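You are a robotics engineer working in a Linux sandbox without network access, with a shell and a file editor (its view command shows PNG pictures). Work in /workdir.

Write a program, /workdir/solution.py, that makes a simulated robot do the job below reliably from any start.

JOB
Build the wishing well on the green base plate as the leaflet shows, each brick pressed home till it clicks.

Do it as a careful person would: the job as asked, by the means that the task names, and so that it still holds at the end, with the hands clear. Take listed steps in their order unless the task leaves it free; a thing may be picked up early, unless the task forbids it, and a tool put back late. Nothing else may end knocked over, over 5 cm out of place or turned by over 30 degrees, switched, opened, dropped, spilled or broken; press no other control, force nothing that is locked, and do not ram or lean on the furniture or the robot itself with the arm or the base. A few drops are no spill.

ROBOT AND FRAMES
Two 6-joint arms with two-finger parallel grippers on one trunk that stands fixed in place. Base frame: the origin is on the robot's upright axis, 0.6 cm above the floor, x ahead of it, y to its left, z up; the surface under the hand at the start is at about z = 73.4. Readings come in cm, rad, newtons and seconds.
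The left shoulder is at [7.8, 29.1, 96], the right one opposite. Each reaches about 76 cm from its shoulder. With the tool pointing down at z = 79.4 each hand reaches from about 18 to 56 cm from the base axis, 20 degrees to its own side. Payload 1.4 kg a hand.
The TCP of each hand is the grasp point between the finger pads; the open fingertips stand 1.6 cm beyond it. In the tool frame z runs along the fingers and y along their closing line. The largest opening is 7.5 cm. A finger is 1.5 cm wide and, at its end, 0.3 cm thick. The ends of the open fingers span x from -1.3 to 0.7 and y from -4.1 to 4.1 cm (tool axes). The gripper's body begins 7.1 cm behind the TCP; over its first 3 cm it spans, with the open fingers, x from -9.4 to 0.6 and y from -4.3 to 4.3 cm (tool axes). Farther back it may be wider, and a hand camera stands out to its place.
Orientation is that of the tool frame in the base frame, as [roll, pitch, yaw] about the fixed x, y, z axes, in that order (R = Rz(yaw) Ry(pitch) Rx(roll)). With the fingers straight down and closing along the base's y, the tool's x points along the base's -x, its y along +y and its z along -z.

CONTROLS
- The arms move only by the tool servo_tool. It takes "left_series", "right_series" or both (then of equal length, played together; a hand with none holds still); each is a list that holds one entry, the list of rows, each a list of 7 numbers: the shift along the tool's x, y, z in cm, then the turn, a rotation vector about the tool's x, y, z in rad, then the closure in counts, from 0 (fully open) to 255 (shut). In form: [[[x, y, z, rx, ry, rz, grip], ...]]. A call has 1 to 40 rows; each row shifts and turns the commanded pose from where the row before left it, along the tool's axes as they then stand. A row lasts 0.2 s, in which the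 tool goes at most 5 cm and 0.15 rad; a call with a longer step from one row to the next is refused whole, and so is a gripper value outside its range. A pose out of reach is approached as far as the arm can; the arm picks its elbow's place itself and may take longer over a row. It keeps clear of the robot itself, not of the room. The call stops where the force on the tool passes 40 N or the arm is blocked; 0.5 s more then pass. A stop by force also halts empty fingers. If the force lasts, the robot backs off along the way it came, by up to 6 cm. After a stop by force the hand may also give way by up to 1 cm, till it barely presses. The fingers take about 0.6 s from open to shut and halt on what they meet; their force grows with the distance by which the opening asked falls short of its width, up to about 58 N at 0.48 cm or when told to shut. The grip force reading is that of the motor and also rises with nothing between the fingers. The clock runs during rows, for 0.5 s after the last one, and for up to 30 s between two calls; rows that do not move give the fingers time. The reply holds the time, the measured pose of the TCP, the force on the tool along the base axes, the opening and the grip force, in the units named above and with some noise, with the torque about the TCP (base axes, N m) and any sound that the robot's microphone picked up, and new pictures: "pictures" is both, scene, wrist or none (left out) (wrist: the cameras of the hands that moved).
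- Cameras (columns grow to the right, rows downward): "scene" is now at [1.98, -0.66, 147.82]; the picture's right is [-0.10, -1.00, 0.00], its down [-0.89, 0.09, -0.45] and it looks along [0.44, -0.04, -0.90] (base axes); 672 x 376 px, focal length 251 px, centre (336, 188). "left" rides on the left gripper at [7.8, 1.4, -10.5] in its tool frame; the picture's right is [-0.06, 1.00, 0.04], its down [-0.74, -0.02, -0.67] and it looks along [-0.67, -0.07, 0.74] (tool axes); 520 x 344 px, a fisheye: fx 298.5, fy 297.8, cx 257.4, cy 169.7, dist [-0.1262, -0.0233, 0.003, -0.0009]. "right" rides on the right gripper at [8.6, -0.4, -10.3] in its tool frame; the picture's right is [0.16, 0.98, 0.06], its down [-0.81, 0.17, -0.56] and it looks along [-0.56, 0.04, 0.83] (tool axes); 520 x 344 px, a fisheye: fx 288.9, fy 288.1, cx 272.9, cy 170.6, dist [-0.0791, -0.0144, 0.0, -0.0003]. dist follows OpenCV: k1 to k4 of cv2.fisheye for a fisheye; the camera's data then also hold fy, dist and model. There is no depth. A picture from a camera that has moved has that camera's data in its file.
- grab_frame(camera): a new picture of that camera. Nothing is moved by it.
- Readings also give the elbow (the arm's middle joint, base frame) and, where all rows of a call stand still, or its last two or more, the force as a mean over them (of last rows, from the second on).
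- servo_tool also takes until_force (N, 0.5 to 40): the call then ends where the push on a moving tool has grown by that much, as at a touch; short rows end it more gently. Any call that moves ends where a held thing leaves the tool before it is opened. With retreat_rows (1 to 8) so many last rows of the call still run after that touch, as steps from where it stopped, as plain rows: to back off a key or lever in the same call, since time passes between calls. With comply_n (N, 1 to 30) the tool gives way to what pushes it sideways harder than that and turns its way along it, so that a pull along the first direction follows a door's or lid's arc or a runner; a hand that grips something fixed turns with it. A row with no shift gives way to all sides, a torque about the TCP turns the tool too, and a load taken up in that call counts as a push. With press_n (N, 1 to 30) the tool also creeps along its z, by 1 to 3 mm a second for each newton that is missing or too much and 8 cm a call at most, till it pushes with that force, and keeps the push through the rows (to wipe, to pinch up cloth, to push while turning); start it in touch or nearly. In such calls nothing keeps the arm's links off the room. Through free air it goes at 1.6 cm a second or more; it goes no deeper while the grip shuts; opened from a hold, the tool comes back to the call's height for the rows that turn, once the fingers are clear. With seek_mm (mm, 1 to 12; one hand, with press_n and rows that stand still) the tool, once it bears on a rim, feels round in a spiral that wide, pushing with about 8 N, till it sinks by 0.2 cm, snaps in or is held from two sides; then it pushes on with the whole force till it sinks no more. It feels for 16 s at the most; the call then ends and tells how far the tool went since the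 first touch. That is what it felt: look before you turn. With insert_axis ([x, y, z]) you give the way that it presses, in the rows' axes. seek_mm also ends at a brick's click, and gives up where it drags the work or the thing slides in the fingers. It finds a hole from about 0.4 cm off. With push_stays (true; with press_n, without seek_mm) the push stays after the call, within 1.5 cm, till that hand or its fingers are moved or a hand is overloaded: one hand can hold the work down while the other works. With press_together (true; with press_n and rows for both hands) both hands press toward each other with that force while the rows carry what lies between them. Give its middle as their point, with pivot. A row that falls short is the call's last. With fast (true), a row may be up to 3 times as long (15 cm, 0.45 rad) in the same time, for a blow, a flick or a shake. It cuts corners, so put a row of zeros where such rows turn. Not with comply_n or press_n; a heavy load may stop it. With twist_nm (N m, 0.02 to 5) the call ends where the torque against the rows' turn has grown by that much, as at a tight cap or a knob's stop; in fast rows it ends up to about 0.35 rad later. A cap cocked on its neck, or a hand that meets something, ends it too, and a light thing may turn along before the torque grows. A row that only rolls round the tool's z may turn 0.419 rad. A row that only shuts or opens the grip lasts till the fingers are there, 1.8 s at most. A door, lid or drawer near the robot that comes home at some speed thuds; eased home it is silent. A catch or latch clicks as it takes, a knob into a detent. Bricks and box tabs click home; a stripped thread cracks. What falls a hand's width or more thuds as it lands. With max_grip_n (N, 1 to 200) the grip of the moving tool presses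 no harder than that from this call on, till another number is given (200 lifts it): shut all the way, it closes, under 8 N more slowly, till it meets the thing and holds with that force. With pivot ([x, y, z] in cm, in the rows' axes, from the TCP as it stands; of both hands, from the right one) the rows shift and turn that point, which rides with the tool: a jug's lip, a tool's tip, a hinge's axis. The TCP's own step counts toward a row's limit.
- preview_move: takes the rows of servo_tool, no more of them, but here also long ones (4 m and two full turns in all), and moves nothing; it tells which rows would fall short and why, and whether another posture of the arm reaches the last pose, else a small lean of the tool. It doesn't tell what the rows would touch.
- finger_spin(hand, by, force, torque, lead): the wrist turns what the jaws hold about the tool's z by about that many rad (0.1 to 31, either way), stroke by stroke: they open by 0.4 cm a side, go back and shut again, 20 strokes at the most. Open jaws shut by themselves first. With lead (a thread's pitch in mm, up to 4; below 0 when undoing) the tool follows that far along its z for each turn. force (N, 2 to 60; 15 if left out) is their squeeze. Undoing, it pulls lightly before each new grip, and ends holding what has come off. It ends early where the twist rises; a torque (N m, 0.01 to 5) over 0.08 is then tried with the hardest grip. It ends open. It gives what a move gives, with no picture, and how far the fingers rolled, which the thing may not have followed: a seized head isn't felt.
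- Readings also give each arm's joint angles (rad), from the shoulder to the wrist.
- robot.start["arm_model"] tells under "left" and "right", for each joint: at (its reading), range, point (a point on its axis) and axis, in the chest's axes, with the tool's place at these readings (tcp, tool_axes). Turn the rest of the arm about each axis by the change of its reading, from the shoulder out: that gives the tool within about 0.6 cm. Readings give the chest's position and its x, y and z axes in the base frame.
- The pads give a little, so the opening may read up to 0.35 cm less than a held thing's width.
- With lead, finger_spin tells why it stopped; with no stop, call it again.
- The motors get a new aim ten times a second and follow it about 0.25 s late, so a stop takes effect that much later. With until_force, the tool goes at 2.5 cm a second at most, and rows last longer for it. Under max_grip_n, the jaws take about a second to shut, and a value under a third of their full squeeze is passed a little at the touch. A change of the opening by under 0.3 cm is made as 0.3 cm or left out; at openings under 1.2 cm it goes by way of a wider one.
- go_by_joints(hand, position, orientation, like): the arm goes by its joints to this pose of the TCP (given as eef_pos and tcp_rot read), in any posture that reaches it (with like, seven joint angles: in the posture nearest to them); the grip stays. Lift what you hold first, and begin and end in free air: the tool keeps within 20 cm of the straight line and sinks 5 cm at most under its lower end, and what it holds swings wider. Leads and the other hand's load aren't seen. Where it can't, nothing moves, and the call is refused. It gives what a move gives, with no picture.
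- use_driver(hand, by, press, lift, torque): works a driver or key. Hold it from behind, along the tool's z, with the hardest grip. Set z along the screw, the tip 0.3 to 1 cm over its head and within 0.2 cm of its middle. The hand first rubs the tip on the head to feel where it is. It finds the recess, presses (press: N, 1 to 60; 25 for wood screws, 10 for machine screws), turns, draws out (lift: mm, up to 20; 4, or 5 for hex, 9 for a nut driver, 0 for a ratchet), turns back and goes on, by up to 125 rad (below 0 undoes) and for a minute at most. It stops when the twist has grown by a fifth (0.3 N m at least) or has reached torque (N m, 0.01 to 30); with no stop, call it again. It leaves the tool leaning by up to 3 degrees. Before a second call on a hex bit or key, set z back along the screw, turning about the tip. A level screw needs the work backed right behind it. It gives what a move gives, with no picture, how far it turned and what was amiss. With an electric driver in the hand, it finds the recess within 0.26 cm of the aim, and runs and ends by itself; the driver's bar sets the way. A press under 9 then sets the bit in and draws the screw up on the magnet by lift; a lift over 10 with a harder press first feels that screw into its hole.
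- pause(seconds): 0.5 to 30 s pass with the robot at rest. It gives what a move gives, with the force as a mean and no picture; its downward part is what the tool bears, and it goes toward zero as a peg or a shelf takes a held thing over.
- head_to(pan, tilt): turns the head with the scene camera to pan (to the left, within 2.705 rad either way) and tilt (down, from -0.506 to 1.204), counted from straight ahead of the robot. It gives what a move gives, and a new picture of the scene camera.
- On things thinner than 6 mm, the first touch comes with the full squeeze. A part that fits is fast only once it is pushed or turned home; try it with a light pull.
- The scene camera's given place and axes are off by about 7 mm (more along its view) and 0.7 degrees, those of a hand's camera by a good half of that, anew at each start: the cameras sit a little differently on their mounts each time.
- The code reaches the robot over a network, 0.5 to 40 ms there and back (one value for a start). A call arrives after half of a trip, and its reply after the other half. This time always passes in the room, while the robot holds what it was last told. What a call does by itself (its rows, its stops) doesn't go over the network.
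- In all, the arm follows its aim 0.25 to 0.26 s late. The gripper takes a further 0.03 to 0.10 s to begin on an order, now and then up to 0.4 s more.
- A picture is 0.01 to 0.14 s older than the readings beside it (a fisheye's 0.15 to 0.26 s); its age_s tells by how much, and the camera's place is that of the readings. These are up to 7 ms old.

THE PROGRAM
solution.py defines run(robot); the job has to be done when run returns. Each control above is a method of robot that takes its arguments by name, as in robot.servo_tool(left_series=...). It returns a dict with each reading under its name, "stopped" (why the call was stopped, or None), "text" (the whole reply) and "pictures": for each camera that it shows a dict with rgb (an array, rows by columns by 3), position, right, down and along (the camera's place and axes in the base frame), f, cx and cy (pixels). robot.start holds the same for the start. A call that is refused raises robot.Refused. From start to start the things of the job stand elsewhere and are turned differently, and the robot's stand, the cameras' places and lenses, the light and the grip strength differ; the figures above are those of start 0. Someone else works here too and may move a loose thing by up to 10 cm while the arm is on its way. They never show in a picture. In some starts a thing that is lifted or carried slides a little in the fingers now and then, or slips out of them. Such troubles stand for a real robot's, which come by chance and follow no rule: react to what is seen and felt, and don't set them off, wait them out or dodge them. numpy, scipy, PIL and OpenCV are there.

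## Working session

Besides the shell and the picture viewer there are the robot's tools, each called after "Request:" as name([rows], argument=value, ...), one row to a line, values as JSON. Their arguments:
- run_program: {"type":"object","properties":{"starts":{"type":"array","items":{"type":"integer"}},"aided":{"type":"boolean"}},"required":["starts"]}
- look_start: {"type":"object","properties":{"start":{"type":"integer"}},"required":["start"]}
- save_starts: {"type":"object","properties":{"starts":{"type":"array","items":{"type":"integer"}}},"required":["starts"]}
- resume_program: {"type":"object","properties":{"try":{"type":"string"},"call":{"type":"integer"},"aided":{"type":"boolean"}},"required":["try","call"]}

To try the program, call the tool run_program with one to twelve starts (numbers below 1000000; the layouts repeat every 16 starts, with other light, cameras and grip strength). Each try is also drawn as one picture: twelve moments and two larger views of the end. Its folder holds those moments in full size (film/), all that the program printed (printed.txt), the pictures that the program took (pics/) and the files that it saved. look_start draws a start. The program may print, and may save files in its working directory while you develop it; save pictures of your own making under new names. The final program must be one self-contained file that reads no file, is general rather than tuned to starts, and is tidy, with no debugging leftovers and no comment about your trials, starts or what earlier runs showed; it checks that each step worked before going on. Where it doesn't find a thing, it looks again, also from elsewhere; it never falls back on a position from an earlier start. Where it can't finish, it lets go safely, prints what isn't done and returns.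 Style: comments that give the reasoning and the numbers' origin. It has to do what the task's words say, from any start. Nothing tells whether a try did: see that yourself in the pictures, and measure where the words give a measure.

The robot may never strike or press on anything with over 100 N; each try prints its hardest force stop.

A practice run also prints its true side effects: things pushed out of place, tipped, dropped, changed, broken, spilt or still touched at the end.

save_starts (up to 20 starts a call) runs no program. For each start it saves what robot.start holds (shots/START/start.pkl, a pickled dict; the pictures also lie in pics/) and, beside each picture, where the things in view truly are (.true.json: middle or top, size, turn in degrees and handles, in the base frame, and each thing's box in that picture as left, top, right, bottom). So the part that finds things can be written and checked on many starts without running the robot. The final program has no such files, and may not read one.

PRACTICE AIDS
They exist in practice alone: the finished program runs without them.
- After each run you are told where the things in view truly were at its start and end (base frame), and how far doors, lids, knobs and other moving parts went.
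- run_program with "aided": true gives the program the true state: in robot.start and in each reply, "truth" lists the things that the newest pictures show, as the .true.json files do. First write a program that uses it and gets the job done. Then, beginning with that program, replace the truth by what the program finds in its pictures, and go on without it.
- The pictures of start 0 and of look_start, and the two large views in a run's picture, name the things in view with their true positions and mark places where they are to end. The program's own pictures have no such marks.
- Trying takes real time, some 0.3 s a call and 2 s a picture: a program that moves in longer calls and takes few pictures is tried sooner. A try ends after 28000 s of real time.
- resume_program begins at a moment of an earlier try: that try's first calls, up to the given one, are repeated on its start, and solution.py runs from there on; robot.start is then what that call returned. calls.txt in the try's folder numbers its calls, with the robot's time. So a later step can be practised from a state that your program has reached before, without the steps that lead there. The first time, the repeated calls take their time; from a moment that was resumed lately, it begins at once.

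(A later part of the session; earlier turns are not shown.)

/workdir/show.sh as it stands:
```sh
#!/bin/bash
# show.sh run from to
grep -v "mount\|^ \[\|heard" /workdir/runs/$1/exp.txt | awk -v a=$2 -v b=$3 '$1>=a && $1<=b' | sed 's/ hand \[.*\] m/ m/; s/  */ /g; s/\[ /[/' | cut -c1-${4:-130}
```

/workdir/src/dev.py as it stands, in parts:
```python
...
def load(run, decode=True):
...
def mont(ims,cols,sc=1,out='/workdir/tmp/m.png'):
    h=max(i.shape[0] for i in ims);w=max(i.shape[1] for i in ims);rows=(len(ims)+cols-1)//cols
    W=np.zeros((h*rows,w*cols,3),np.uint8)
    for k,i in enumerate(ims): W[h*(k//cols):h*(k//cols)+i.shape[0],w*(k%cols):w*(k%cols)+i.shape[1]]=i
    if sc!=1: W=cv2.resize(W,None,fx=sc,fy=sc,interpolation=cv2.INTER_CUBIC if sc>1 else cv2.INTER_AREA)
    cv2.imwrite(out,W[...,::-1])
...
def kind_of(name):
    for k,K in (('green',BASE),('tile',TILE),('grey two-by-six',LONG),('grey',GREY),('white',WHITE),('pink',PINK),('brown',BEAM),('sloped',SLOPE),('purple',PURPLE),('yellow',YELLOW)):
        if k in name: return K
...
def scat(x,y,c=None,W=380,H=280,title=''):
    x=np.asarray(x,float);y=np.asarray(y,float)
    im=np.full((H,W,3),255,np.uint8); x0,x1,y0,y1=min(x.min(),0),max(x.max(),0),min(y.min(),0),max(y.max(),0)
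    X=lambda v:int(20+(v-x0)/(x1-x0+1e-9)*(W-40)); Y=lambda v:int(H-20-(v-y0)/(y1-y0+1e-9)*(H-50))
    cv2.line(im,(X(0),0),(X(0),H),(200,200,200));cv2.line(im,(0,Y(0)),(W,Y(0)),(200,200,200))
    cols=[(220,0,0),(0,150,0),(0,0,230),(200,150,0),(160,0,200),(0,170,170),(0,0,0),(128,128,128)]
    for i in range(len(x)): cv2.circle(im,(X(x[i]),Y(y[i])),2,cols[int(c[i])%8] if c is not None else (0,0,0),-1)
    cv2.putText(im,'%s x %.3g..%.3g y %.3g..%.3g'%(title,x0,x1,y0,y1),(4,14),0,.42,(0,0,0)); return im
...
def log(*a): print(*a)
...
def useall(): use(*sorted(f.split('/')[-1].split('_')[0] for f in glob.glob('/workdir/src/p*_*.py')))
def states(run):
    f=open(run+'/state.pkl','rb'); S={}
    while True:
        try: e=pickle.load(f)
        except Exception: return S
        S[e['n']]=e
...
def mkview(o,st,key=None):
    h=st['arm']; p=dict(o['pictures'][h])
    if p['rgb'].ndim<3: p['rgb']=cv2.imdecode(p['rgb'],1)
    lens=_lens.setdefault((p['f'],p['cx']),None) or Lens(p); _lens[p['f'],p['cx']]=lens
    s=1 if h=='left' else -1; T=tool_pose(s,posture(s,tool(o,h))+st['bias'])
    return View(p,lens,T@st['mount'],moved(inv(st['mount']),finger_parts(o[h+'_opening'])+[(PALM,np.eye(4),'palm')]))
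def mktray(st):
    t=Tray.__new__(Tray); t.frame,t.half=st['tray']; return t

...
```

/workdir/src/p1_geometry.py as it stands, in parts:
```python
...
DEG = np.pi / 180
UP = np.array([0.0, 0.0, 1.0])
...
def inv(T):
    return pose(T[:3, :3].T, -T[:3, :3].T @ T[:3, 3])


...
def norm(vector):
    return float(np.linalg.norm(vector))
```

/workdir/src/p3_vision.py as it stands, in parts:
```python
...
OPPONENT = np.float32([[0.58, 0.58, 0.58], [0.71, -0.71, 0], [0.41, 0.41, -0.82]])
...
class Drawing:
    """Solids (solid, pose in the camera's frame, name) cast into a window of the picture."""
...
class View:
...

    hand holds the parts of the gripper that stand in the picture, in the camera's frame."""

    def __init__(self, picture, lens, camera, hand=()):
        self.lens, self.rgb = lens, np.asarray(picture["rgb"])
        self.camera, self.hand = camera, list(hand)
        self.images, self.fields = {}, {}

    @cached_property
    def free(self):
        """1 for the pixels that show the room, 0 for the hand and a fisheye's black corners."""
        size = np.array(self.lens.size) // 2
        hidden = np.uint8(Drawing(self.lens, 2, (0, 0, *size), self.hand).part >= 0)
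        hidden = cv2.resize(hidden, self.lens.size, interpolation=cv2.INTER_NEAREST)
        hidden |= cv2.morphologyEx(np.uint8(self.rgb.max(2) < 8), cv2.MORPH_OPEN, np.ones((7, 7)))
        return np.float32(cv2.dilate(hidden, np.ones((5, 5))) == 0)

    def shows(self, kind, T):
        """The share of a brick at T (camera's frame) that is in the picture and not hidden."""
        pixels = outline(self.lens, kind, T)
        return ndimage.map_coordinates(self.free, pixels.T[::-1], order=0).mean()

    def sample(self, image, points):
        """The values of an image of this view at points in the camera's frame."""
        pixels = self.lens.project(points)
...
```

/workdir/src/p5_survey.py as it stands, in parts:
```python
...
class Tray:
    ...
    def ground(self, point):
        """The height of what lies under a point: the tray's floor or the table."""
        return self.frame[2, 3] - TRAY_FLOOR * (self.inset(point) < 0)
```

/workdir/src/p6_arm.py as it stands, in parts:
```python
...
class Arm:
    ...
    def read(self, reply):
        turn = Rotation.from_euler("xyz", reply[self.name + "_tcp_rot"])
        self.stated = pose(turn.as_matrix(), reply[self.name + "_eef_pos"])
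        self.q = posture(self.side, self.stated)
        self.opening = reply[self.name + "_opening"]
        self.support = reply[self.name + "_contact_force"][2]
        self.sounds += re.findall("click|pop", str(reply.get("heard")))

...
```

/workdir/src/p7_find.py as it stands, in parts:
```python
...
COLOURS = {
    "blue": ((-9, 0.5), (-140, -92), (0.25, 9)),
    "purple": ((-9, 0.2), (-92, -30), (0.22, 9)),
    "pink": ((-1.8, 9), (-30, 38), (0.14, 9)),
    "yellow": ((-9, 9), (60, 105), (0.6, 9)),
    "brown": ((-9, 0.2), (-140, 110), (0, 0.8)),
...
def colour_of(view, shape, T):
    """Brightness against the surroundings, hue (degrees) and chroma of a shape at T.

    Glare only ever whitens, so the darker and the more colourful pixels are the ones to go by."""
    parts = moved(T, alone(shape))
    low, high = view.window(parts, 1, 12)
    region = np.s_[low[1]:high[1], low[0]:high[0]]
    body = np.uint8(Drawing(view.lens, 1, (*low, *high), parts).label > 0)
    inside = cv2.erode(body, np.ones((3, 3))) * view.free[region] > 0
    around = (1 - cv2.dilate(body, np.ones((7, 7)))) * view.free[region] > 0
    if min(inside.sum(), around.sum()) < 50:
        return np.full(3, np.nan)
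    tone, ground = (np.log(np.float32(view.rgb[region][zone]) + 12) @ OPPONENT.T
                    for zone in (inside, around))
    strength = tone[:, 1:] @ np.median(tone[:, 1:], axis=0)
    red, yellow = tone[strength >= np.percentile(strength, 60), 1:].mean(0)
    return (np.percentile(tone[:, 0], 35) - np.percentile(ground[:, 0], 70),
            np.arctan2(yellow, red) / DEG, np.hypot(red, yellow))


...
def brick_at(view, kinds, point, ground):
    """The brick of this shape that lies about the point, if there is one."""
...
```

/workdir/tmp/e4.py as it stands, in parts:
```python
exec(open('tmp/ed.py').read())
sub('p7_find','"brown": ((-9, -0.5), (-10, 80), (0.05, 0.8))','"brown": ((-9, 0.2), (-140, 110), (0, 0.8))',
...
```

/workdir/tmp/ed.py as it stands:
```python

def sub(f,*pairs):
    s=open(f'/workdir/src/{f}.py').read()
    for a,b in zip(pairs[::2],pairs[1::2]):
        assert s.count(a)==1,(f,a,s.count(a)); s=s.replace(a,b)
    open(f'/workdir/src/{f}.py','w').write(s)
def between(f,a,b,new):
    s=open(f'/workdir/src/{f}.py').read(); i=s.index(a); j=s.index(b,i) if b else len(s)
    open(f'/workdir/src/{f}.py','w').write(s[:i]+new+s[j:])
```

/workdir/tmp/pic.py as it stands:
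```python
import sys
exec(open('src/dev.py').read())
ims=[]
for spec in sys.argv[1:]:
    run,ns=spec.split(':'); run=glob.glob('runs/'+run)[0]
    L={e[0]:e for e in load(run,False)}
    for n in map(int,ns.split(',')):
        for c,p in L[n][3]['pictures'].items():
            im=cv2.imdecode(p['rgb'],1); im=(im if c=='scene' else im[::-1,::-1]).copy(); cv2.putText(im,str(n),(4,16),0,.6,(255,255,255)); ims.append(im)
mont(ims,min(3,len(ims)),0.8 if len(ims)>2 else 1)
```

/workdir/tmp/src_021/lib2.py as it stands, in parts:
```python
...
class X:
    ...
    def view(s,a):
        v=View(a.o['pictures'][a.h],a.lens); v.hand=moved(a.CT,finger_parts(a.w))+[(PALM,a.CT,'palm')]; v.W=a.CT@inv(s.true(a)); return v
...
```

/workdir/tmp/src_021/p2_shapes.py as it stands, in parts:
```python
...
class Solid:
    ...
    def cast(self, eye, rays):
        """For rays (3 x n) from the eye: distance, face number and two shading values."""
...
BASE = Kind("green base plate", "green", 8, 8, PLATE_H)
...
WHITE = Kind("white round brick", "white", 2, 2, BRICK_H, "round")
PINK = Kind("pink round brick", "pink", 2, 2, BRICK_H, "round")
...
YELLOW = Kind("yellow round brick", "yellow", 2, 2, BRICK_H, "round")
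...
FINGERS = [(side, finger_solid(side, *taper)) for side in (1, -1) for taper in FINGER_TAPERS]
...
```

```bash
cd /workdir && cat tmp/a.py; python tmp/a.py 024_start9 56 61 tile; python tmp/pic.py 024_start9:58,61; echo; sh show.sh 024_start10 500 560 130;  echo; sh show.sh 024_start15 425 462 130
```

```text
import sys; sys.path.insert(0,'src')
exec(open('src/dev.py').read()); useall()
run,a,b=sys.argv[1],int(sys.argv[2]),int(sys.argv[3]); names=sys.argv[4].split(',') if len(sys.argv)>4 else ['green']
L=load(glob.glob('runs/'+run)[0],False)
ims=[]
for n,c,k,o in L[a:b]:
    h='left' if 'left_series' in k or k.get('hand')=='left' else 'right'
    rows=k.get(h+'_series',[[]])[0]
    print(n,h[0],len(rows),rows[-1][-1] if rows else c,o[h+'_eef_pos'],np.degrees(o[h+'_tcp_rot']).round(1),o[h+'_opening'],o[h+'_contact_force'],o['time_s'],o.get('heard') or '',*['%s %s %s'%(t['name'][:5],t['centre'],t['yaw']) for t in o.get('truth',[]) if any(x in t['name'] for x in names)])
    if o['pictures'] and h in o['pictures']: ims.append(cv2.imdecode(o['pictures'][h]['rgb'],1)[::-1,::-1])
if ims: mont(ims,2)
56 r 1 255 [41.4, -11.52, 78.07] [ 178.9    6.3 -164. ] 3.04 [0.1, -0.1, 7.1] 163.7  blue  [41.7, -11.6, 76.4] -79.0
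57 r 1 255 [41.4, -11.54, 78.11] [ 178.9    6.3 -163.9] 3.04 [-0.3, -0.7, 3.7] 164.4  blue  [41.7, -11.7, 76.4] -79.0
58 r 1 255 [41.4, -11.55, 78.11] [ 178.9    6.3 -163.9] 3.04 [1.2, 1.3, 2.8] 165.1  blue  [41.7, -11.7, 76.4] -79.0
59 r 1 112 [41.22, -11.64, 77.91] [ 178.9    6.2 -163.9] 4.25 [0.6, 0.1, 0.7] 166.3  blue  [45.4, -12.5, 76.3] 139.0
60 r 4 112 [41.06, -11.69, 81.97] [ 178.9    5.9 -163.8] 4.25 [-1.6, -0.5, -1.0] 167.7  blue  [45.4, -12.5, 76.3] 139.0

503 hover [('pink round brick', 0.57, array([0.1, -0. , 0.1])), ('purple slope', 0.61, array([ 5.6, 7.2, -0.1]))]
503 grasp right 10 0 cost 0.1 seat
505 refine [-1.0 -0.4 -0.6| 0.0 0.5 -0.1] 0.56
509 down 0.72 F -0.7 False
510 refine [0.2 0.1 0.0| 0.7 0.4 -0.1] 0.59
512 shut [1.6 0.0 0.5|-0.0 0.5 0.0] 3.1
514 load [-0.7 -0.5 -0.2| 0.3 0.3 -0.4] m0.45
516 miss [-1.3 -1.0 21.5| 0.4 -0.8 0.3] m0.39
518 miss [1.1 -0.2 9.7|-0.4 -0.7 -0.2] m0.36
522 miss [0.9 -0.8 2.2|-0.4 -0.4 -0.0] m0.34
522 rests [0.1 -0.1 3.3]
524 press 16 ['click'] [-0.6 -0.7 -5.7]
529 check [0.1 -0.1 0.3|-1.0 -1.2 -0.2] rawz 0.1 m0.55 ['click']
531 sweep [-4. -20.] 8
531 STEP 6 pink round brick t=758 cost 6.1 [40.53 4.62 75.08]
533 hover [('purple slope', 0.76, array([-1.7, 7.4, -0.4]))]
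533 grasp right 20 0 cost 6.1 seat
535 refine [-7.6 -10.3 16.7|-0.3 0.2 1.2] 0.42
538 down 4.55 F 3.6 True
538 TROUBLE the fingers came down on something
539 STEP 6 pink round brick t=772 cost 3.3 [41.21 3.55 76.75]
541 hover [('purple slope', 0.7, array([-2.1, 8.4, -2.1]))]
541 grasp right 25 0 cost 3.3 seat
543 refine [-10.1 -4.8 5.0|-0.2 -0.0 -7.3] 0.41
547 down 0.85 F 0.6 False
548 refine [0.3 0.7 0.0| 0.3 -0.7 3.4] 0.37
551 shut [-1.5 -0.0 0.0| 0.0 -0.2 0.0] 3.1
553 load [-0.8 -0.6 0.8| 0.3 -0.1 -0.1] m0.20
555 well sure 0.40 jump 4.8
555 TROUBLE the base plate is not where it was
559 relocate 0.29 [-5.37 -1.21 -0.06]

425 shut [-0.6 -0.0 -0.7|-0.0 0.1 -0.0] 3.1
427 load [0.2 0.1 -0.1|-0.2 0.4 0.6] m0.43
429 miss [-0.5 2.1 32.6| 0.6 0.4 1.0] m0.36
431 miss [-1.7 0.1 8.3|-0.1 0.2 0.0] m0.37
436 miss [-0.4 -0.5 2.7|-0.2 -0.4 0.2] m0.39
436 rests [-0.7 -0. 3.3]
439 press 23 [] [-1.5 0.2 -4.4]
444 check [-1.2 -0.8 -10.8|-4.8 -3.5 -0.1] rawz -10.8 m0.32 []
455 press 36 [] [-5.6 0.9 -12.3]
460 check [1.1 -0.3 -3.4|-1.6 0.1 -0.1] rawz -3.4 m0.18 []
460 TROUBLE the pink round brick is not on its seat
```

View /workdir/tmp/m.png

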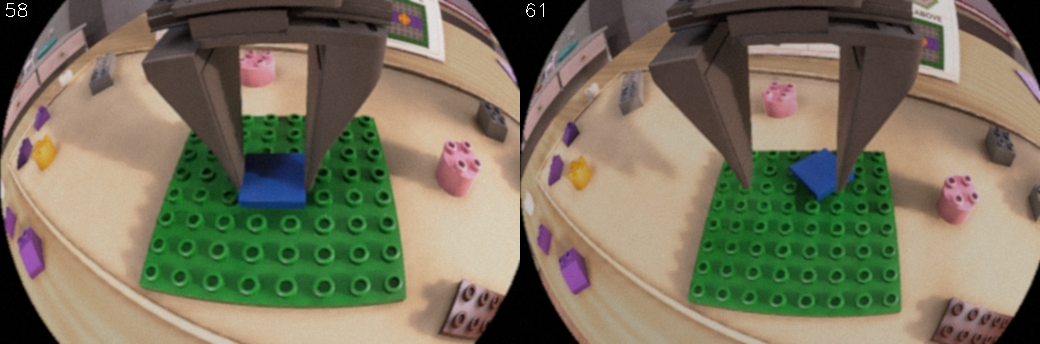

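```bash
cd /workdir && python tmp/a.py 024_start15 434 444 pink,white | sed 's/white \[35.8[^]]*\] [-0-9.]*//; s/pink  \[35.9[^]]*\] [-0-9.]*//' | cut -c1-190; echo; sh show.sh 024_start4 62 150 110; echo; sh show.sh 024_start4 470 542 150 | grep -v sweep; echo; sh show.sh 024_start15 135 160 200;  python tmp/a.py 024_start15 141 149 xx
```

```text
434 l 1 255 [41.34, 3.35, 81.16] [-179.5   13.1  144.9] 3.1 [2.6, -1.9, 4.7] 625.0  white [42.1, 4.1, 77.5] -169.0   pink  [41.9, 4.2, 79.9] -169.0
435 l 1 255 [41.35, 3.39, 81.14] [-179.3   13.   145.1] 3.1 [0.6, 0.0, 2.9] 625.8  white [42.1, 4.1, 77.5] -169.0   pink  [41.9, 4.2, 79.9] -169.0
436 l 1 255 [41.34, 3.38, 81.13] [-179.5   13.   145. ] 3.1 [0.9, 0.9, 3.3] 626.5  white [42.1, 4.1, 77.5] -169.0   pink  [41.9, 4.2, 79.9] -169.0
437 l 4 255 [41.29, 3.43, 80.99] [-179.4   12.8  145.1] 3.1 [-1.1, 0.2, 9.0] 628.1  white [42.1, 4.1, 77.5] -169.0   pink  [41.9, 4.2, 79.9] -169.0
438 l 4 255 [41.2, 3.36, 80.86] [-179.5   12.7  144.9] 3.1 [-1.0, -0.5, 13.6] 629.5  white [42.1, 4.1, 77.5] -169.0   pink  [41.9, 4.2, 79.9] -169.0
439 l 4 255 [41.19, 3.4, 80.68] [-179.5   12.5  144.9] 3.1 [-2.1, 0.1, 21.4] 630.8  white [42.1, 4.1, 77.5] -169.0   pink  [41.9, 4.1, 79.9] -169.0
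440 l 3 255 [41.27, 3.37, 81.0] [-179.7   12.8  144.8] 3.1 [0.8, -0.3, 7.7] 632.0  white [42.1, 4.1, 77.5] -169.0   pink  [41.9, 4.1, 79.9] -169.0
441 l 2 112 [41.27, 3.41, 81.04] [-179.6   12.9  144.8] 4.2 [0.2, 0.4, 0.3] 633.0  white [42.1, 4.1, 77.5] -169.0   pink  [41.2, 4.6, 79.6] -160.0
442 l 1 112 [41.23, 3.37, 81.01] [-179.6   12.8  144.8] 4.2 [-0.2, 0.4, 0.2] 633.7  white [42.1, 4.1, 77.5] -169.0   pink  [41.2, 4.6, 79.6] -160.0
443 l 4 112 [40.97, 3.47, 85.07] [-179.4   12.4  144.8] 4.2 [-0.7, 0.8, -1.1] 635.0  white [42.1, 4.1, 77.5] -169.0   pink  [41.2, 4.6, 79.6] -160.0

 63 miss [-3.4 0.2 0.9|-1.3 1.5 0.6] m0.33
 63 rests [-3.4 0.2 0.9]
 68 slide 0 2.3 [6.9 -1.3 1.2]
 70 miss [-3.9 1.1 1.3| 0.3 -0.4 5.7] m0.34
 70 rests [-3.9 1.1 1.3]
 75 slide 0 2.3 [5.2 -3.7 0.1]
 77 miss [-1.0 0.4 0.9|-0.1 -0.1 0.7] m0.39
 77 rests [-1. 0.4 0.9]
 80 check [5.1 0.1 4.2| 0.2 -3.1 0.2] rawz 5.6 m0.70 []
 80 REGRASP
 88 miss [0.6 -0.2 2.5| 0.4 8.4 -0.1] m0.50 SLID
 88 rests [-0.6 -0.3 3.3]
 91 check [2.0 -0.1 4.2| 0.9 -3.3 0.7] rawz 5.0 m0.73 []
 91 REGRASP
 98 miss [0.7 0.0 6.0| 1.0 -2.8 0.6] m0.45
 98 rests [3.6 0.2 4.2]
100 slide 0 0.8 [-5.2 -0.5 -0.4]
102 miss [-2.1 -0.1 0.3|-0.4 3.1 -0.0] m0.53 SLID
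102 rests [-2.1 -0.1 0.3]
106 slide 0 1.7 [5. -0.2 0.6]
108 miss [-1.9 -0.2 -0.5|-1.2 2.6 0.3] m0.47
108 rests [-1.9 -0.2 -0.5]
113 slide 0 2.3 [5.6 -0.4 0.9]
115 miss [-0.7 -0.5 -0.2| 0.6 0.2 -0.7] m0.40
115 rests [-0.7 -0.5 -0.2]
118 check [2.3 -0.1 4.2| 1.2 -1.8 0.2] rawz 4.3 m0.72 []
118 REGRASP
126 miss [1.6 -0.3 1.7|-0.2 10.5 -0.5] m0.53 SLID
126 rests [-0.8 -0.5 3.3]
129 check [-0.0 -0.2 3.6| 0.2 -10.9 -0.4] rawz 4.1 m0.78 []
137 press 25 ['click'] [-6.3 0.1 -10.6]
142 check [-0.1 -0.2 0.3|-0.4 -0.1 -0.3] rawz 0.5 m0.85 ['click']
142 STEP 3 grey 2x6 brick t=256 cost 6.7 [54.67 31.36 74.42]
145 hover [('grey 2x6 brick', 0.61, array([-0. , -0.4, -0.3]))]
145 grasp left 10 0 cost 6.7 [39.07 1.18 73.41]
147 refine [-0.6 -0.1 0.2| 0.1 -0.0 -0.0] 0.59

470 miss [0.2 1.8 25.3| 0.2 -0.1 -0.5] m0.38
472 miss [-0.5 1.0 9.0|-0.4 0.3 0.2] m0.41
476 miss [0.6 0.6 2.8| 0.3 -0.1 -0.1] m0.39
476 rests [0.4 -0.1 3.3]
478 press 16 ['click'] [-2.1 0.9 -6.4]
483 check [0.2 0.0 0.0| 0.0 0.3 0.6] rawz -0.4 m0.56 ['click']
486 STEP 5 white round brick t=717 cost 0.2 [32.77 -24.66 74.48]
489 hover []
489 TROUBLE the white round brick is not where it was
501 STEP 5 white round brick t=781 cost 0.2 [32.93 -24.81 74.56]
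504 hover []
504 TROUBLE the white round brick is not where it was
526 STEP 5 white round brick t=903 cost 4.8 [45.59 17.34 74.97]
528 hover [('purple slope', 0.8, array([1.1, -10.8, -0.6])), ('pink round brick', 0.55, array([ 0. , 0.1, -0.3])), ('pink round brick', 0.49, array([ 
528 TROUBLE the white round brick is not where it was
533 STEP 5 white round brick t=923 cost 4.8 [45.42 17.54 74.74]
535 hover [('purple slope', 0.79, array([1.1, -11.1, -0.4])), ('pink round brick', 0.58, array([ 0.1, -0.2, -0.1])), ('pink round brick', 0.46, array(
535 TROUBLE the white round brick is not where it was
538 STEP 5 white round brick t=936 cost 4.8 [45.44 17.47 74.67]
540 hover [('purple slope', 0.77, array([1.1, -11. , -0.3])), ('yellow round brick', 0.71, array([-7.1, -6. , -0.7])), ('pink round brick', 0.62, arra
540 TROUBLE the white round brick is not where it was
542 END sim 952 s cpu 162 s real 1651 s

139 check [0.3 0.2 0.9| 0.8 -0.8 0.2] rawz 1.7 m0.69 []
146 TROUBLE the left arm stopped (stopped in row 5 (left hand): the force on the tool passed its limit at 56 N (the readings are from after the stop); the commanded pose is now the measured one)
149 check [0.2 -0.0 0.0| 0.5 -0.3 -0.1] rawz 1.0 m0.66 ['click']
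149 STEP 3 grey 2x6 brick t=279 cost 1.6 [39.36 -25.25 74.29]
152 hover [('grey 2x6 brick', 0.65, array([0.3, 0.2, 0. ]))]
152 grasp right 10 0 cost 1.6 seat
154 refine [-0.2 -0.0 0.1| 0.1 0.2 -0.1] 0.65
157 down 0.93 F 1.3 False
158 refine [-0.1 0.3 0.4| 0.1 0.2 -0.2] 0.65
160 shut [0.2 0.0 -0.8| 0.0 0.0 0.0] 3.07
141 l 2 255 [35.66, 4.42, 79.39] [-178.    11.4 -167.1] 0.0 [-3.2, 2.5, 0.7] 269.9 
142 l 1 255 [35.63, 4.46, 78.78] [-178.3   11.3 -167.1] 0.0 [-0.4, 1.0, 0.8] 270.7 
143 l 1 255 [35.69, 4.35, 78.58] [-178.1   11.4 -167.1] 0.0 [-0.7, -0.6, 2.7] 271.4 
144 l 5 255 [35.66, 4.45, 78.42] [-178.1   11.4 -167. ] 0.0 [-0.5, -0.4, 10.1] 272.9 
145 l 5 255 [35.54, 4.48, 78.09] [-178.2   11.4 -167.1] 0.0 [-0.9, -0.8, 22.1] 274.4 
146 l 5 255 [35.54, 4.69, 78.15] [-178.6   11.5 -167. ] 0.0 [0.6, -0.8, 5.6] 276.0 click
147 l 3 255 [35.14, 5.04, 80.57] [-179.8   10.7 -167.2] 0.0 [-1.3, 0.8, -0.7] 277.1 
148 l 4 255 [37.67, 5.45, 81.27] [-178.8   11.7 -166.9] 0.0 [-3.1, 1.8, 0.3] 278.5 
```

```bash
cd /workdir && sh show.sh 024_start4 35 62 130; python tmp/ov.py 024_start4:51,55,63,70 024_start4:486,489,526,528 024_start10:531,533 | tail -3; cat tmp/ov.py tmp/hov.py; grep -n "pink" runs/024_start10/exp.txt | cut -c1-200 | head
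```

```text
 35 sweep [4. 28.] 15
 35 stock ['blue tile', 'brown 2x6 plate', 'grey 2x2 brick', 'grey 2x2 brick', 'grey 2x6 brick', 'grey 2x6 brick', 'pink round bri
 35 STEP 2 blue tile t=126 cost 13.9 [65.76 -24.9 73.65]
 38 hover [('blue tile', 0.91, array([-0.5, 0.3, 0.4])), ('purple 2x2 brick', 0.67, array([-1.3, 8.1, 1.1]))]
 38 grasp right 25 0 cost 11.2 seat
 40 refine [1.6 -1.5 1.4|-0.0 0.1 -0.1] 0.91
 43 ground 0.17 F 4.4 True
 44 refine [-0.6 -0.8 -0.3| 0.0 0.3 0.0] 0.75
 48 shut [-2.7 0.0 -1.3| 0.0 -0.3 -0.0] 3.05
 50 load [0.9 0.4 6.4| 0.1 12.0 -0.8] m0.42 SLID
 52 miss [0.4 -2.1 15.8|-0.9 3.1 -0.8] m0.35
 54 miss [-2.8 -0.7 6.1| 0.7 0.3 -0.5] m0.36
 60 miss [0.7 2.3 3.5| 0.3 -1.6 1.1] m0.42
 60 rests [-1.4 2.1 4.2]
 61 slide 0 0.4 [-4.2 -2.3 -2.6]
import sys
exec(open('src/dev.py').read()); useall()
K={k.name:k for k in globals().values() if isinstance(k,Kind)}
ims=[]; cacheL={}
for spec in sys.argv[1:]:
    run,ns=spec.split(':'); run=glob.glob('runs/'+run)[0]
    L={e[0]:e for e in load(run,False)}; S=states(run); keys=sorted(S)
    for n in map(int,ns.split(',')):
        st=S[n]; nx=S[keys[min(keys.index(n)+1,len(keys)-1)]]
        v=mkview(L[n][3],st); C=inv(v.camera)
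        parts=list(v.hand[:4])+[(K[k],C@nx['plate']@T,i) for i,(k,T) in enumerate(st['well'])]+[(K[k],C@T,100+i) for i,(k,T) in enumerate(st['stock']) if (C@T)[2,3]>5]
        if st['load'] and nx['load']: parts.append((K[nx['load'][0]],inv(st['mount'])@nx['load'][1],'l'))
        c=v.lens.project(apply(inv(st['mount']),[0.5,0,1.8])).astype(int); lo=np.clip(c-[100,90],0,[320,164])
        ims.append(overlay(v,parts,(*lo,*(lo+[200,180])),Z=2))
mont(ims,min(3,len(ims)))
import sys
exec(open('src/dev.py').read()); useall()
K={k.name:k for k in globals().values() if isinstance(k,Kind)}
ims=[]
for spec in sys.argv[1:]:
    run,n,name=spec.split(':'); run=glob.glob('runs/'+run)[0]; n=int(n)
    L={e[0]:e for e in load(run,False)}; S=states(run); st=S[n]
    v=mkview(L[n][3],st); C=inv(v.camera); tip=(v.camera@inv(st['mount']))[:3,3]
    k,T=min([(K[k],T) for k,T in st['stock'] if name in k],key=lambda e:norm(e[1][:3,3]-tip))
    m,T2=match_near(v,k,T,2.2)
    print(spec,T[:3,3],'match %.2f'%m,T2[:3,3],'shows %.2f'%v.shows(k,C@T2),np.round(colour_of(v,k,C@T2),2),[(t['centre']) for t in L[n][3]['truth'] if kind_of(t['name']) is k])
    ims.append(v.rgb[::-1,::-1])
mont(ims,3,0.8)
23: 34 stock ['blue tile', 'brown 2x6 plate', 'grey 2x2 brick', 'grey 2x2 brick', 'grey 2x6 brick', 'grey 2x6 brick', 'pink round brick', 'pink round brick', 'purple 2x2 brick', 'purple slope', 'purpl
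25: 36   hover [('blue tile', 0.93, array([-0.2,  0.1,  0.6])), ('grey 2x6 brick', 0.74, array([  3.8, -14.3,   1.4])), ('purple slope', 0.67, array([ 5.5, -0.2,  1.1])), ('pink round brick', 0.64, ar
219:499 STEP 6 pink round brick t=709 cost 0.1 [ 48.79 -21.96  74.41]
220:503   hover [('pink round brick', 0.57, array([ 0.1, -0. ,  0.1])), ('purple slope', 0.61, array([ 5.6,  7.2, -0.1]))]
235:531 STEP 6 pink round brick t=758 cost 6.1 [40.53  4.62 75.08]
241:539 STEP 6 pink round brick t=772 cost 3.3 [41.21  3.55 76.75]
259:574 STEP 6 pink round brick t=837 cost 0.5 [58.67 12.89 74.25]
260:577   hover [('pink round brick', 0.56, array([-0.3, -0. ,  0.3]))]
311:703 TROUBLE no pink round brick is to be seen
352:790 TROUBLE no pink round brick is to be seenTraceback (most recent call last):
  File "/workdir/tmp/ov.py", line 9, in <module>
    st=S[n]; nx=S[keys[min(keys.index(n)+1,len(keys)-1)]]
       ~^^^
KeyError: 51
```

View /workdir/tmp/m.png

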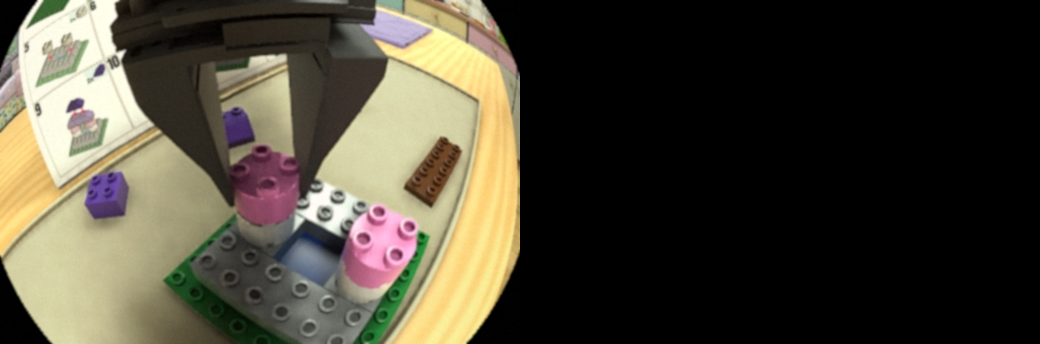

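```bash
cd /workdir && python tmp/ov.py 024_start4:44,50,54,63,70,88 && cp tmp/m.png tmp/m1.png; python tmp/hov.py 024_start4:489:white 024_start4:528:white 024_start10:533:pink; python - <<'E'
exec(open('/workdir/src/dev.py').read())
S=states('/workdir/runs/024_start10'); last=None
for n in sorted(S):
    p=[tuple(T[:2,3].round()) for k,T in S[n]['stock'] if 'pink' in k]
    if p!=last and n<540: print(n,p)
    last=p
E
grep -n "hover" runs/024_start10/exp.txt | cut -c1-220 | head -8; python tmp/a.py 024_start4 47 52 tile >tmp/o1; cat tmp/o1;  python tmp/hov.py 024_start4:489:white 024_start4:528:white 024_start10:533:pink >/dev/null
```

```text
024_start4:489:white [ 32.77 -24.66  73.52] match 0.10 [ 30.76 -25.67  73.52] shows 1.00 [-0.1  74.85  0.15] [[45.2, 18.3, 75.1], [54.8, -14.6, 77.7]]
024_start4:528:white [45.59 17.34 74.01] match 0.58 [45.49 17.52 74.01] shows 1.00 [-0.02 36.68  0.15] [[45.2, 18.3, 75.1], [54.8, -14.6, 77.7]]
024_start10:533:pink [40.53  4.62 74.12] match 0.41 [41.99  3.93 74.12] shows 1.00 [ 0.66 10.34  0.25] [[57.8, 14.0, 74.9], [40.2, 3.5, 79.4]]
5 []
30 [(np.float64(49.0), np.float64(-22.0)), (np.float64(58.0), np.float64(13.0))]
34 [(np.float64(58.0), np.float64(13.0)), (np.float64(49.0), np.float64(-22.0))]
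332 [(np.float64(49.0), np.float64(-22.0))]
514 []
533 [(np.float64(41.0), np.float64(5.0))]
25: 36   hover [('blue tile', 0.93, array([-0.2,  0.1,  0.6])), ('grey 2x6 brick', 0.74, array([  3.8, -14.3,   1.4])), ('purple slope', 0.67, array([ 5.5, -0.2,  1.1])), ('pink round brick', 0.64, array([-0. , -7.4,  1.
50: 92   hover [('grey 2x6 brick', 0.56, array([-0.2,  0. , -0.2]))]
80:182   hover [('grey 2x6 brick', 0.58, array([-0. , -0. , -0.1]))]
107:274   hover [('grey 2x2 brick', 0.69, array([-0. , -0.2, -0.4]))]
134:330   hover [('grey 2x2 brick', 0.63, array([ 0.1,  0. , -0.1]))]
187:436   hover [('white round brick', 0.65, array([-0.1, -0.2, -0.3])), ('purple slope', 0.58, array([ 6.8,  3.8, -0.6])), ('white round brick', 0.61, array([-1.4, -7. , -0.4]))]
202:467   hover [('white round brick', 0.62, array([0.3, 0.1, 0.1]))]
220:503   hover [('pink round brick', 0.57, array([ 0.1, -0. ,  0.1])), ('purple slope', 0.61, array([ 5.6,  7.2, -0.1]))]
47 r 1 85 [65.07, -23.43, 76.26] [ 177.8   26.  -171.3] 4.99 [-4.8, 0.4, 1.6] 159.1  blue  [65.4, -23.2, 74.3] 12.0
48 r 1 255 [65.22, -23.38, 76.61] [ 177.9   26.2 -171.4] 3.05 [-1.3, 1.0, 1.0] 160.6  blue  [65.5, -23.1, 74.3] 12.0
49 r 2 255 [63.72, -23.5, 77.66] [ 177.8   22.3 -171.5] 3.05 [-5.6, -1.2, -0.3] 161.5  blue  [63.7, -23.3, 75.3] 12.0
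50 r 1 255 [63.74, -23.49, 77.7] [ 177.8   22.4 -171.5] 3.05 [-3.3, -0.7, 1.2] 162.2  blue  [63.7, -23.3, 75.3] 12.0
51 r 17 255 [52.14, -14.8, 78.98] [ 176.    37.2 -175.3] 3.05 [0.7, 0.5, -0.6] 166.2  blue  [53.4, -15.1, 77.0] 8.0
```

View /workdir/tmp/m1.png

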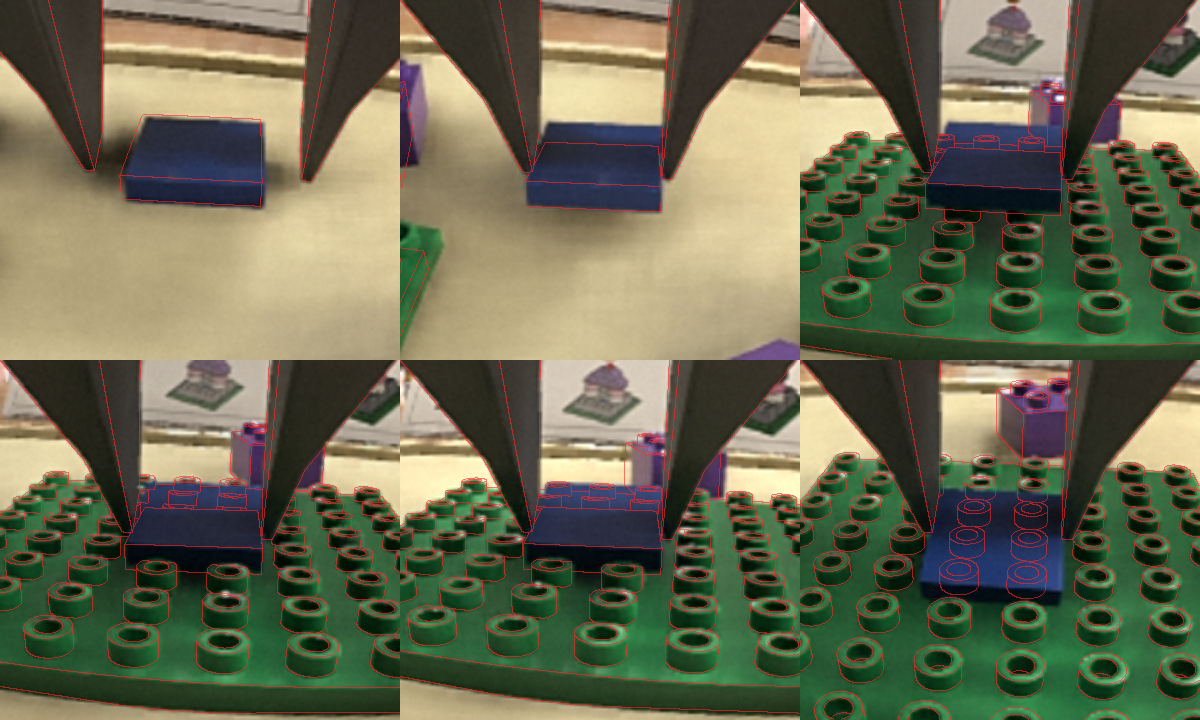

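View /workdir/tmp/m.png

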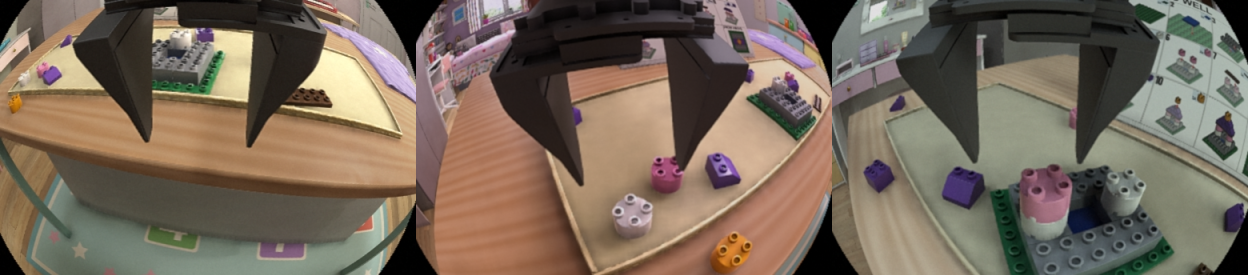

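```bash
cd /workdir && cat > tmp/col.py <<'E'
exec(open('src/dev.py').read()); useall()
R=[]
for run in sys.argv[2:]:
    L=load('runs/'+run,False); ST=states('runs/'+run)
    txt=open('runs/'+run+'/exp.txt').read().split('\n'); ns=[int(l.split()[0]) for l in txt if ' sweep ' in l][:10]+[int(l.split()[0]) for l in txt if ' hover ' in l and 'round' in l]
    pl=[t for e in L for t in e[3].get('truth',[]) if 'green' in t['name']][0]; d=None; cast={'left':[],'right':[]}
    for n,c,k,o in L:
        if (n not in ns and n>23) or n not in ST: continue
        st=ST[n]; v=mkview(o,st)
        D=Drawing(v.lens,2,(0,0,260,172),v.hand); m=cv2.erode(np.uint8((D.part>=0)&(D.part<4)),np.ones((7,7)))>0
        f=np.log(np.float32(v.rgb[::2,::2][m]).mean(0))@OPPONENT.T
        if n<=23: cast[st['arm']].append(f)
        if n not in ns: continue
        tray=mktray(st)
        if d is None: d=np.array(pl['centre'])-st['plate'][:3,3]-[0,0,.5]
        for t in o['truth']:
            K=kind_of(t['name'])
            if K not in (WHITE,PINK) or t['centre'][2]>pl['centre'][2]+1: continue
            p=np.array(t['centre'])-d; ray=p-v.camera[:3,3]
            if norm(ray)>40 or -ray[2]<.5*norm(ray): continue
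            b=brick_at(v,[PINK,WHITE],p,tray.ground(p))
            if b and norm(b.middle-p)<2:
                br,h,c=colour_of(v,K,inv(v.camera)@b.pose)
                R.append((run,n,st['arm'],K.colour,br,c*np.cos(h*DEG),c*np.sin(h*DEG),*f,*np.mean(cast[st['arm']],0),b.match))
pickle.dump(R,open('tmp/col%s.pkl'%sys.argv[1],'wb'))
E
export OMP_NUM_THREADS=1 OPENBLAS_NUM_THREADS=1; python tmp/col.py 0 $(ls runs | grep 024_) & python tmp/col.py 1 $(ls runs | grep 021_); wait; python - <<'E'
exec(open('/workdir/src/dev.py').read())
R=[r for i in(0,1) for r in pickle.load(open('/workdir/tmp/col%d.pkl'%i,'rb'))]
X=np.array([r[4:] for r in R]); c=np.array([0 if r[3]=='pink' else 2 for r in R])
mont([scat(X[:,1],X[:,2],c,title='raw'),scat(X[:,1]-X[:,4],X[:,2]-X[:,5],c,title='-finger'),scat(X[:,1]-X[:,7],X[:,2]-X[:,8],c,title='-meanfinger'),scat(X[:,1]-X[:,4],X[:,0],c,title='red vs bright')],2)
for k in (0,4,7):
    r=X[:,1]-(X[:,k] if k else 0); print(np.sort(r[c==2])[-8:],np.sort(r[c==0])[:8])
print(np.sort(X[c==2,-1])[:20])
E
```

```text
[0.12 0.12 0.12 0.12 0.12 0.14 0.14 0.16] [0.24 0.24 0.25 0.25 0.26 0.26 0.26 0.26]
[0.   0.01 0.01 0.01 0.01 0.01 0.01 0.02] [0.13 0.14 0.15 0.15 0.16 0.17 0.17 0.18]
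[-0.    0.    0.    0.    0.    0.01  0.01  0.02] [0.13 0.14 0.16 0.17 0.17 0.18 0.18 0.18]
[0.41 0.43 0.45 0.45 0.46 0.47 0.47 0.49 0.49 0.49 0.49 0.49 0.5  0.51 0.51 0.51 0.51 0.51 0.52 0.52]
```

View /workdir/tmp/m.png

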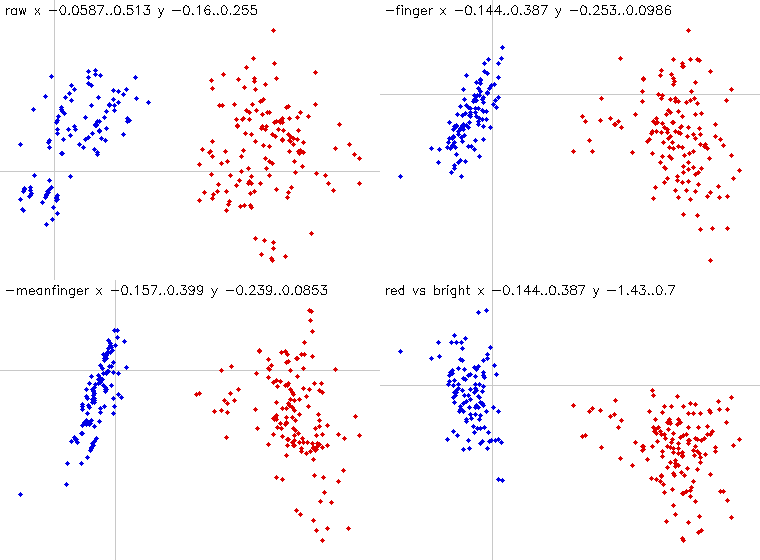

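```bash
cd /workdir && cat > tmp/e5.py <<'E'
exec(open('tmp/ed.py').read())
sub('p3_vision','''    @cached_property
    def free(self):
        """1 for the pixels that show the room, 0 for the hand and a fisheye's black corners."""
        size = np.array(self.lens.size) // 2
        hidden = np.uint8(Drawing(self.lens, 2, (0, 0, *size), self.hand).part >= 0)
        hidden = cv2.resize(hidden, self.lens.size, interpolation=cv2.INTER_NEAREST)
        hidden |= cv2.morphologyEx(np.uint8(self.rgb.max(2) < 8), cv2.MORPH_OPEN, np.ones((7, 7)))
        return np.float32(cv2.dilate(hidden, np.ones((5, 5))) == 0)
''','''    def cover(self, parts):
        """1 for the pixels that these parts (in the camera's frame) take up."""
        drawn = Drawing(self.lens, 2, (0, 0, *np.array(self.lens.size) // 2), parts)
        return cv2.resize(np.uint8(drawn.part >= 0), self.lens.size)

    @cached_property
    def free(self):
        """1 for the pixels that show the room, 0 for the hand and a fisheye's black corners."""
        black = cv2.morphologyEx(np.uint8(self.rgb.max(2) < 8), cv2.MORPH_OPEN, np.ones((7, 7)))
        return np.float32(cv2.dilate(black | self.cover(self.hand), np.ones((5, 5))) == 0)

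    @cached_property
    def balanced(self):
        """The picture without its colour cast. The fingers are nearly grey: next to a white
        brick they have 7 % more red."""
        fingers = cv2.erode(self.cover(self.hand[:len(FINGERS)]), np.ones((13, 13)))
        cast = self.rgb[fingers > 0].mean(0) / (1.07, 1, 1)
        return self.rgb * np.float32(cast.mean() / cast)
''')
sub('p7_find','np.log(np.float32(view.rgb[region][zone]) + 12)','np.log(view.balanced[region][zone] + 12)')
E
python tmp/e5.py; cat > tmp/col.py <<'E'
exec(open('src/dev.py').read()); useall()
R=[]; KK={k.name:k for k in globals().values() if isinstance(k,Kind)}
for c in COLOURS: COLOURS[c]=((-9,9),(-180,180),(0,9))
for run in sys.argv[2:]:
    L=load('runs/'+run,False); ST=states('runs/'+run)
    txt=open('runs/'+run+'/exp.txt').read().split('\n'); ns=[int(l.split()[0]) for l in txt if ' sweep ' in l][:8]+[int(l.split()[0]) for l in txt if ' hover ' in l]
    pl=[t for e in L for t in e[3].get('truth',[]) if 'green' in t['name']][0]; d=None
    for n,c,k,o in L:
        if n not in ns or n not in ST: continue
        st=ST[n]; v=mkview(o,st); tray=mktray(st)
        if d is None: d=np.array(pl['centre'])-st['plate'][:3,3]-[0,0,.5]
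        T=[(kind_of(t['name']),np.array(t['centre'])-d) for t in o['truth'] if t['centre'][2]<pl['centre'][2]+1]+[(YELLOW,P[:3,3]+UP) for k,P in st['stock'] if 'yell' in k]
        for K,p in T:
            if K in (None,BASE) or norm(p-st['plate'][:3,3])<7: continue
            ray=p-v.camera[:3,3]
            if norm(ray)>36 or -ray[2]<.5*norm(ray): continue
            b=brick_at(v,[K],p,tray.ground(p))
            if b and norm(b.middle-p)<2: R.append((run,n,K.colour,*colour_of(v,K,inv(v.camera)@b.pose)))
pickle.dump(R,open('tmp/col%s.pkl'%sys.argv[1],'wb'))
E
export OMP_NUM_THREADS=1 OPENBLAS_NUM_THREADS=1; python tmp/col.py 0 $(ls runs | grep 024_) & python tmp/col.py 1 $(ls runs | grep 021_); wait; python - <<'E'
exec(open('/workdir/src/dev.py').read())
R=[r for i in(0,1) for r in pickle.load(open('/workdir/tmp/col%d.pkl'%i,'rb'))]
N=['pink','white','blue','yellow','purple','grey','brown']
X=np.array([r[3:] for r in R]); c=np.array([N.index(r[2]) for r in R])
mont([scat(X[:,2]*np.cos(np.radians(X[:,1])),X[:,2]*np.sin(np.radians(X[:,1])),c,W=500,H=700)],1)
for i,k in enumerate(N): print(k,(c==i).sum(),*np.percentile(X[c==i],[0,2,98,100],axis=0).T.round(2))
E
```

```text
pink 149 [-1.47 -1.33 -0.1  -0.05] [-26.03 -16.96  19.37  23.24] [0.23 0.26 0.45 0.48]
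white 130 [-1.11 -0.97  0.56  0.7 ] [-134.86 -124.51   74.51   82.25] [0.02 0.02 0.13 0.18]
blue 45 [-1.6  -1.56 -0.42 -0.23] [-123.21 -122.64 -103.32 -103.14] [0.37 0.41 1.12 1.18]
yellow 91 [-2.53 -2.15 -0.65 -0.52] [66.65 71.23 84.87 85.83] [0.6  0.81 2.05 2.09]
purple 416 [-2.47 -1.99 -0.62 -0.49] [-72.92 -68.82 -51.47 -48.95] [0.35 0.39 0.67 0.71]
grey 205 [-1.8  -1.66 -0.22 -0.1 ] [-134.95 -124.59   67.65  108.46] [0.01 0.03 0.14 0.21]
brown 64 [-2.33 -2.29 -0.46 -0.42] [-123.86 -101.55   66.21   67.59] [0.05 0.07 0.66 0.69]
```

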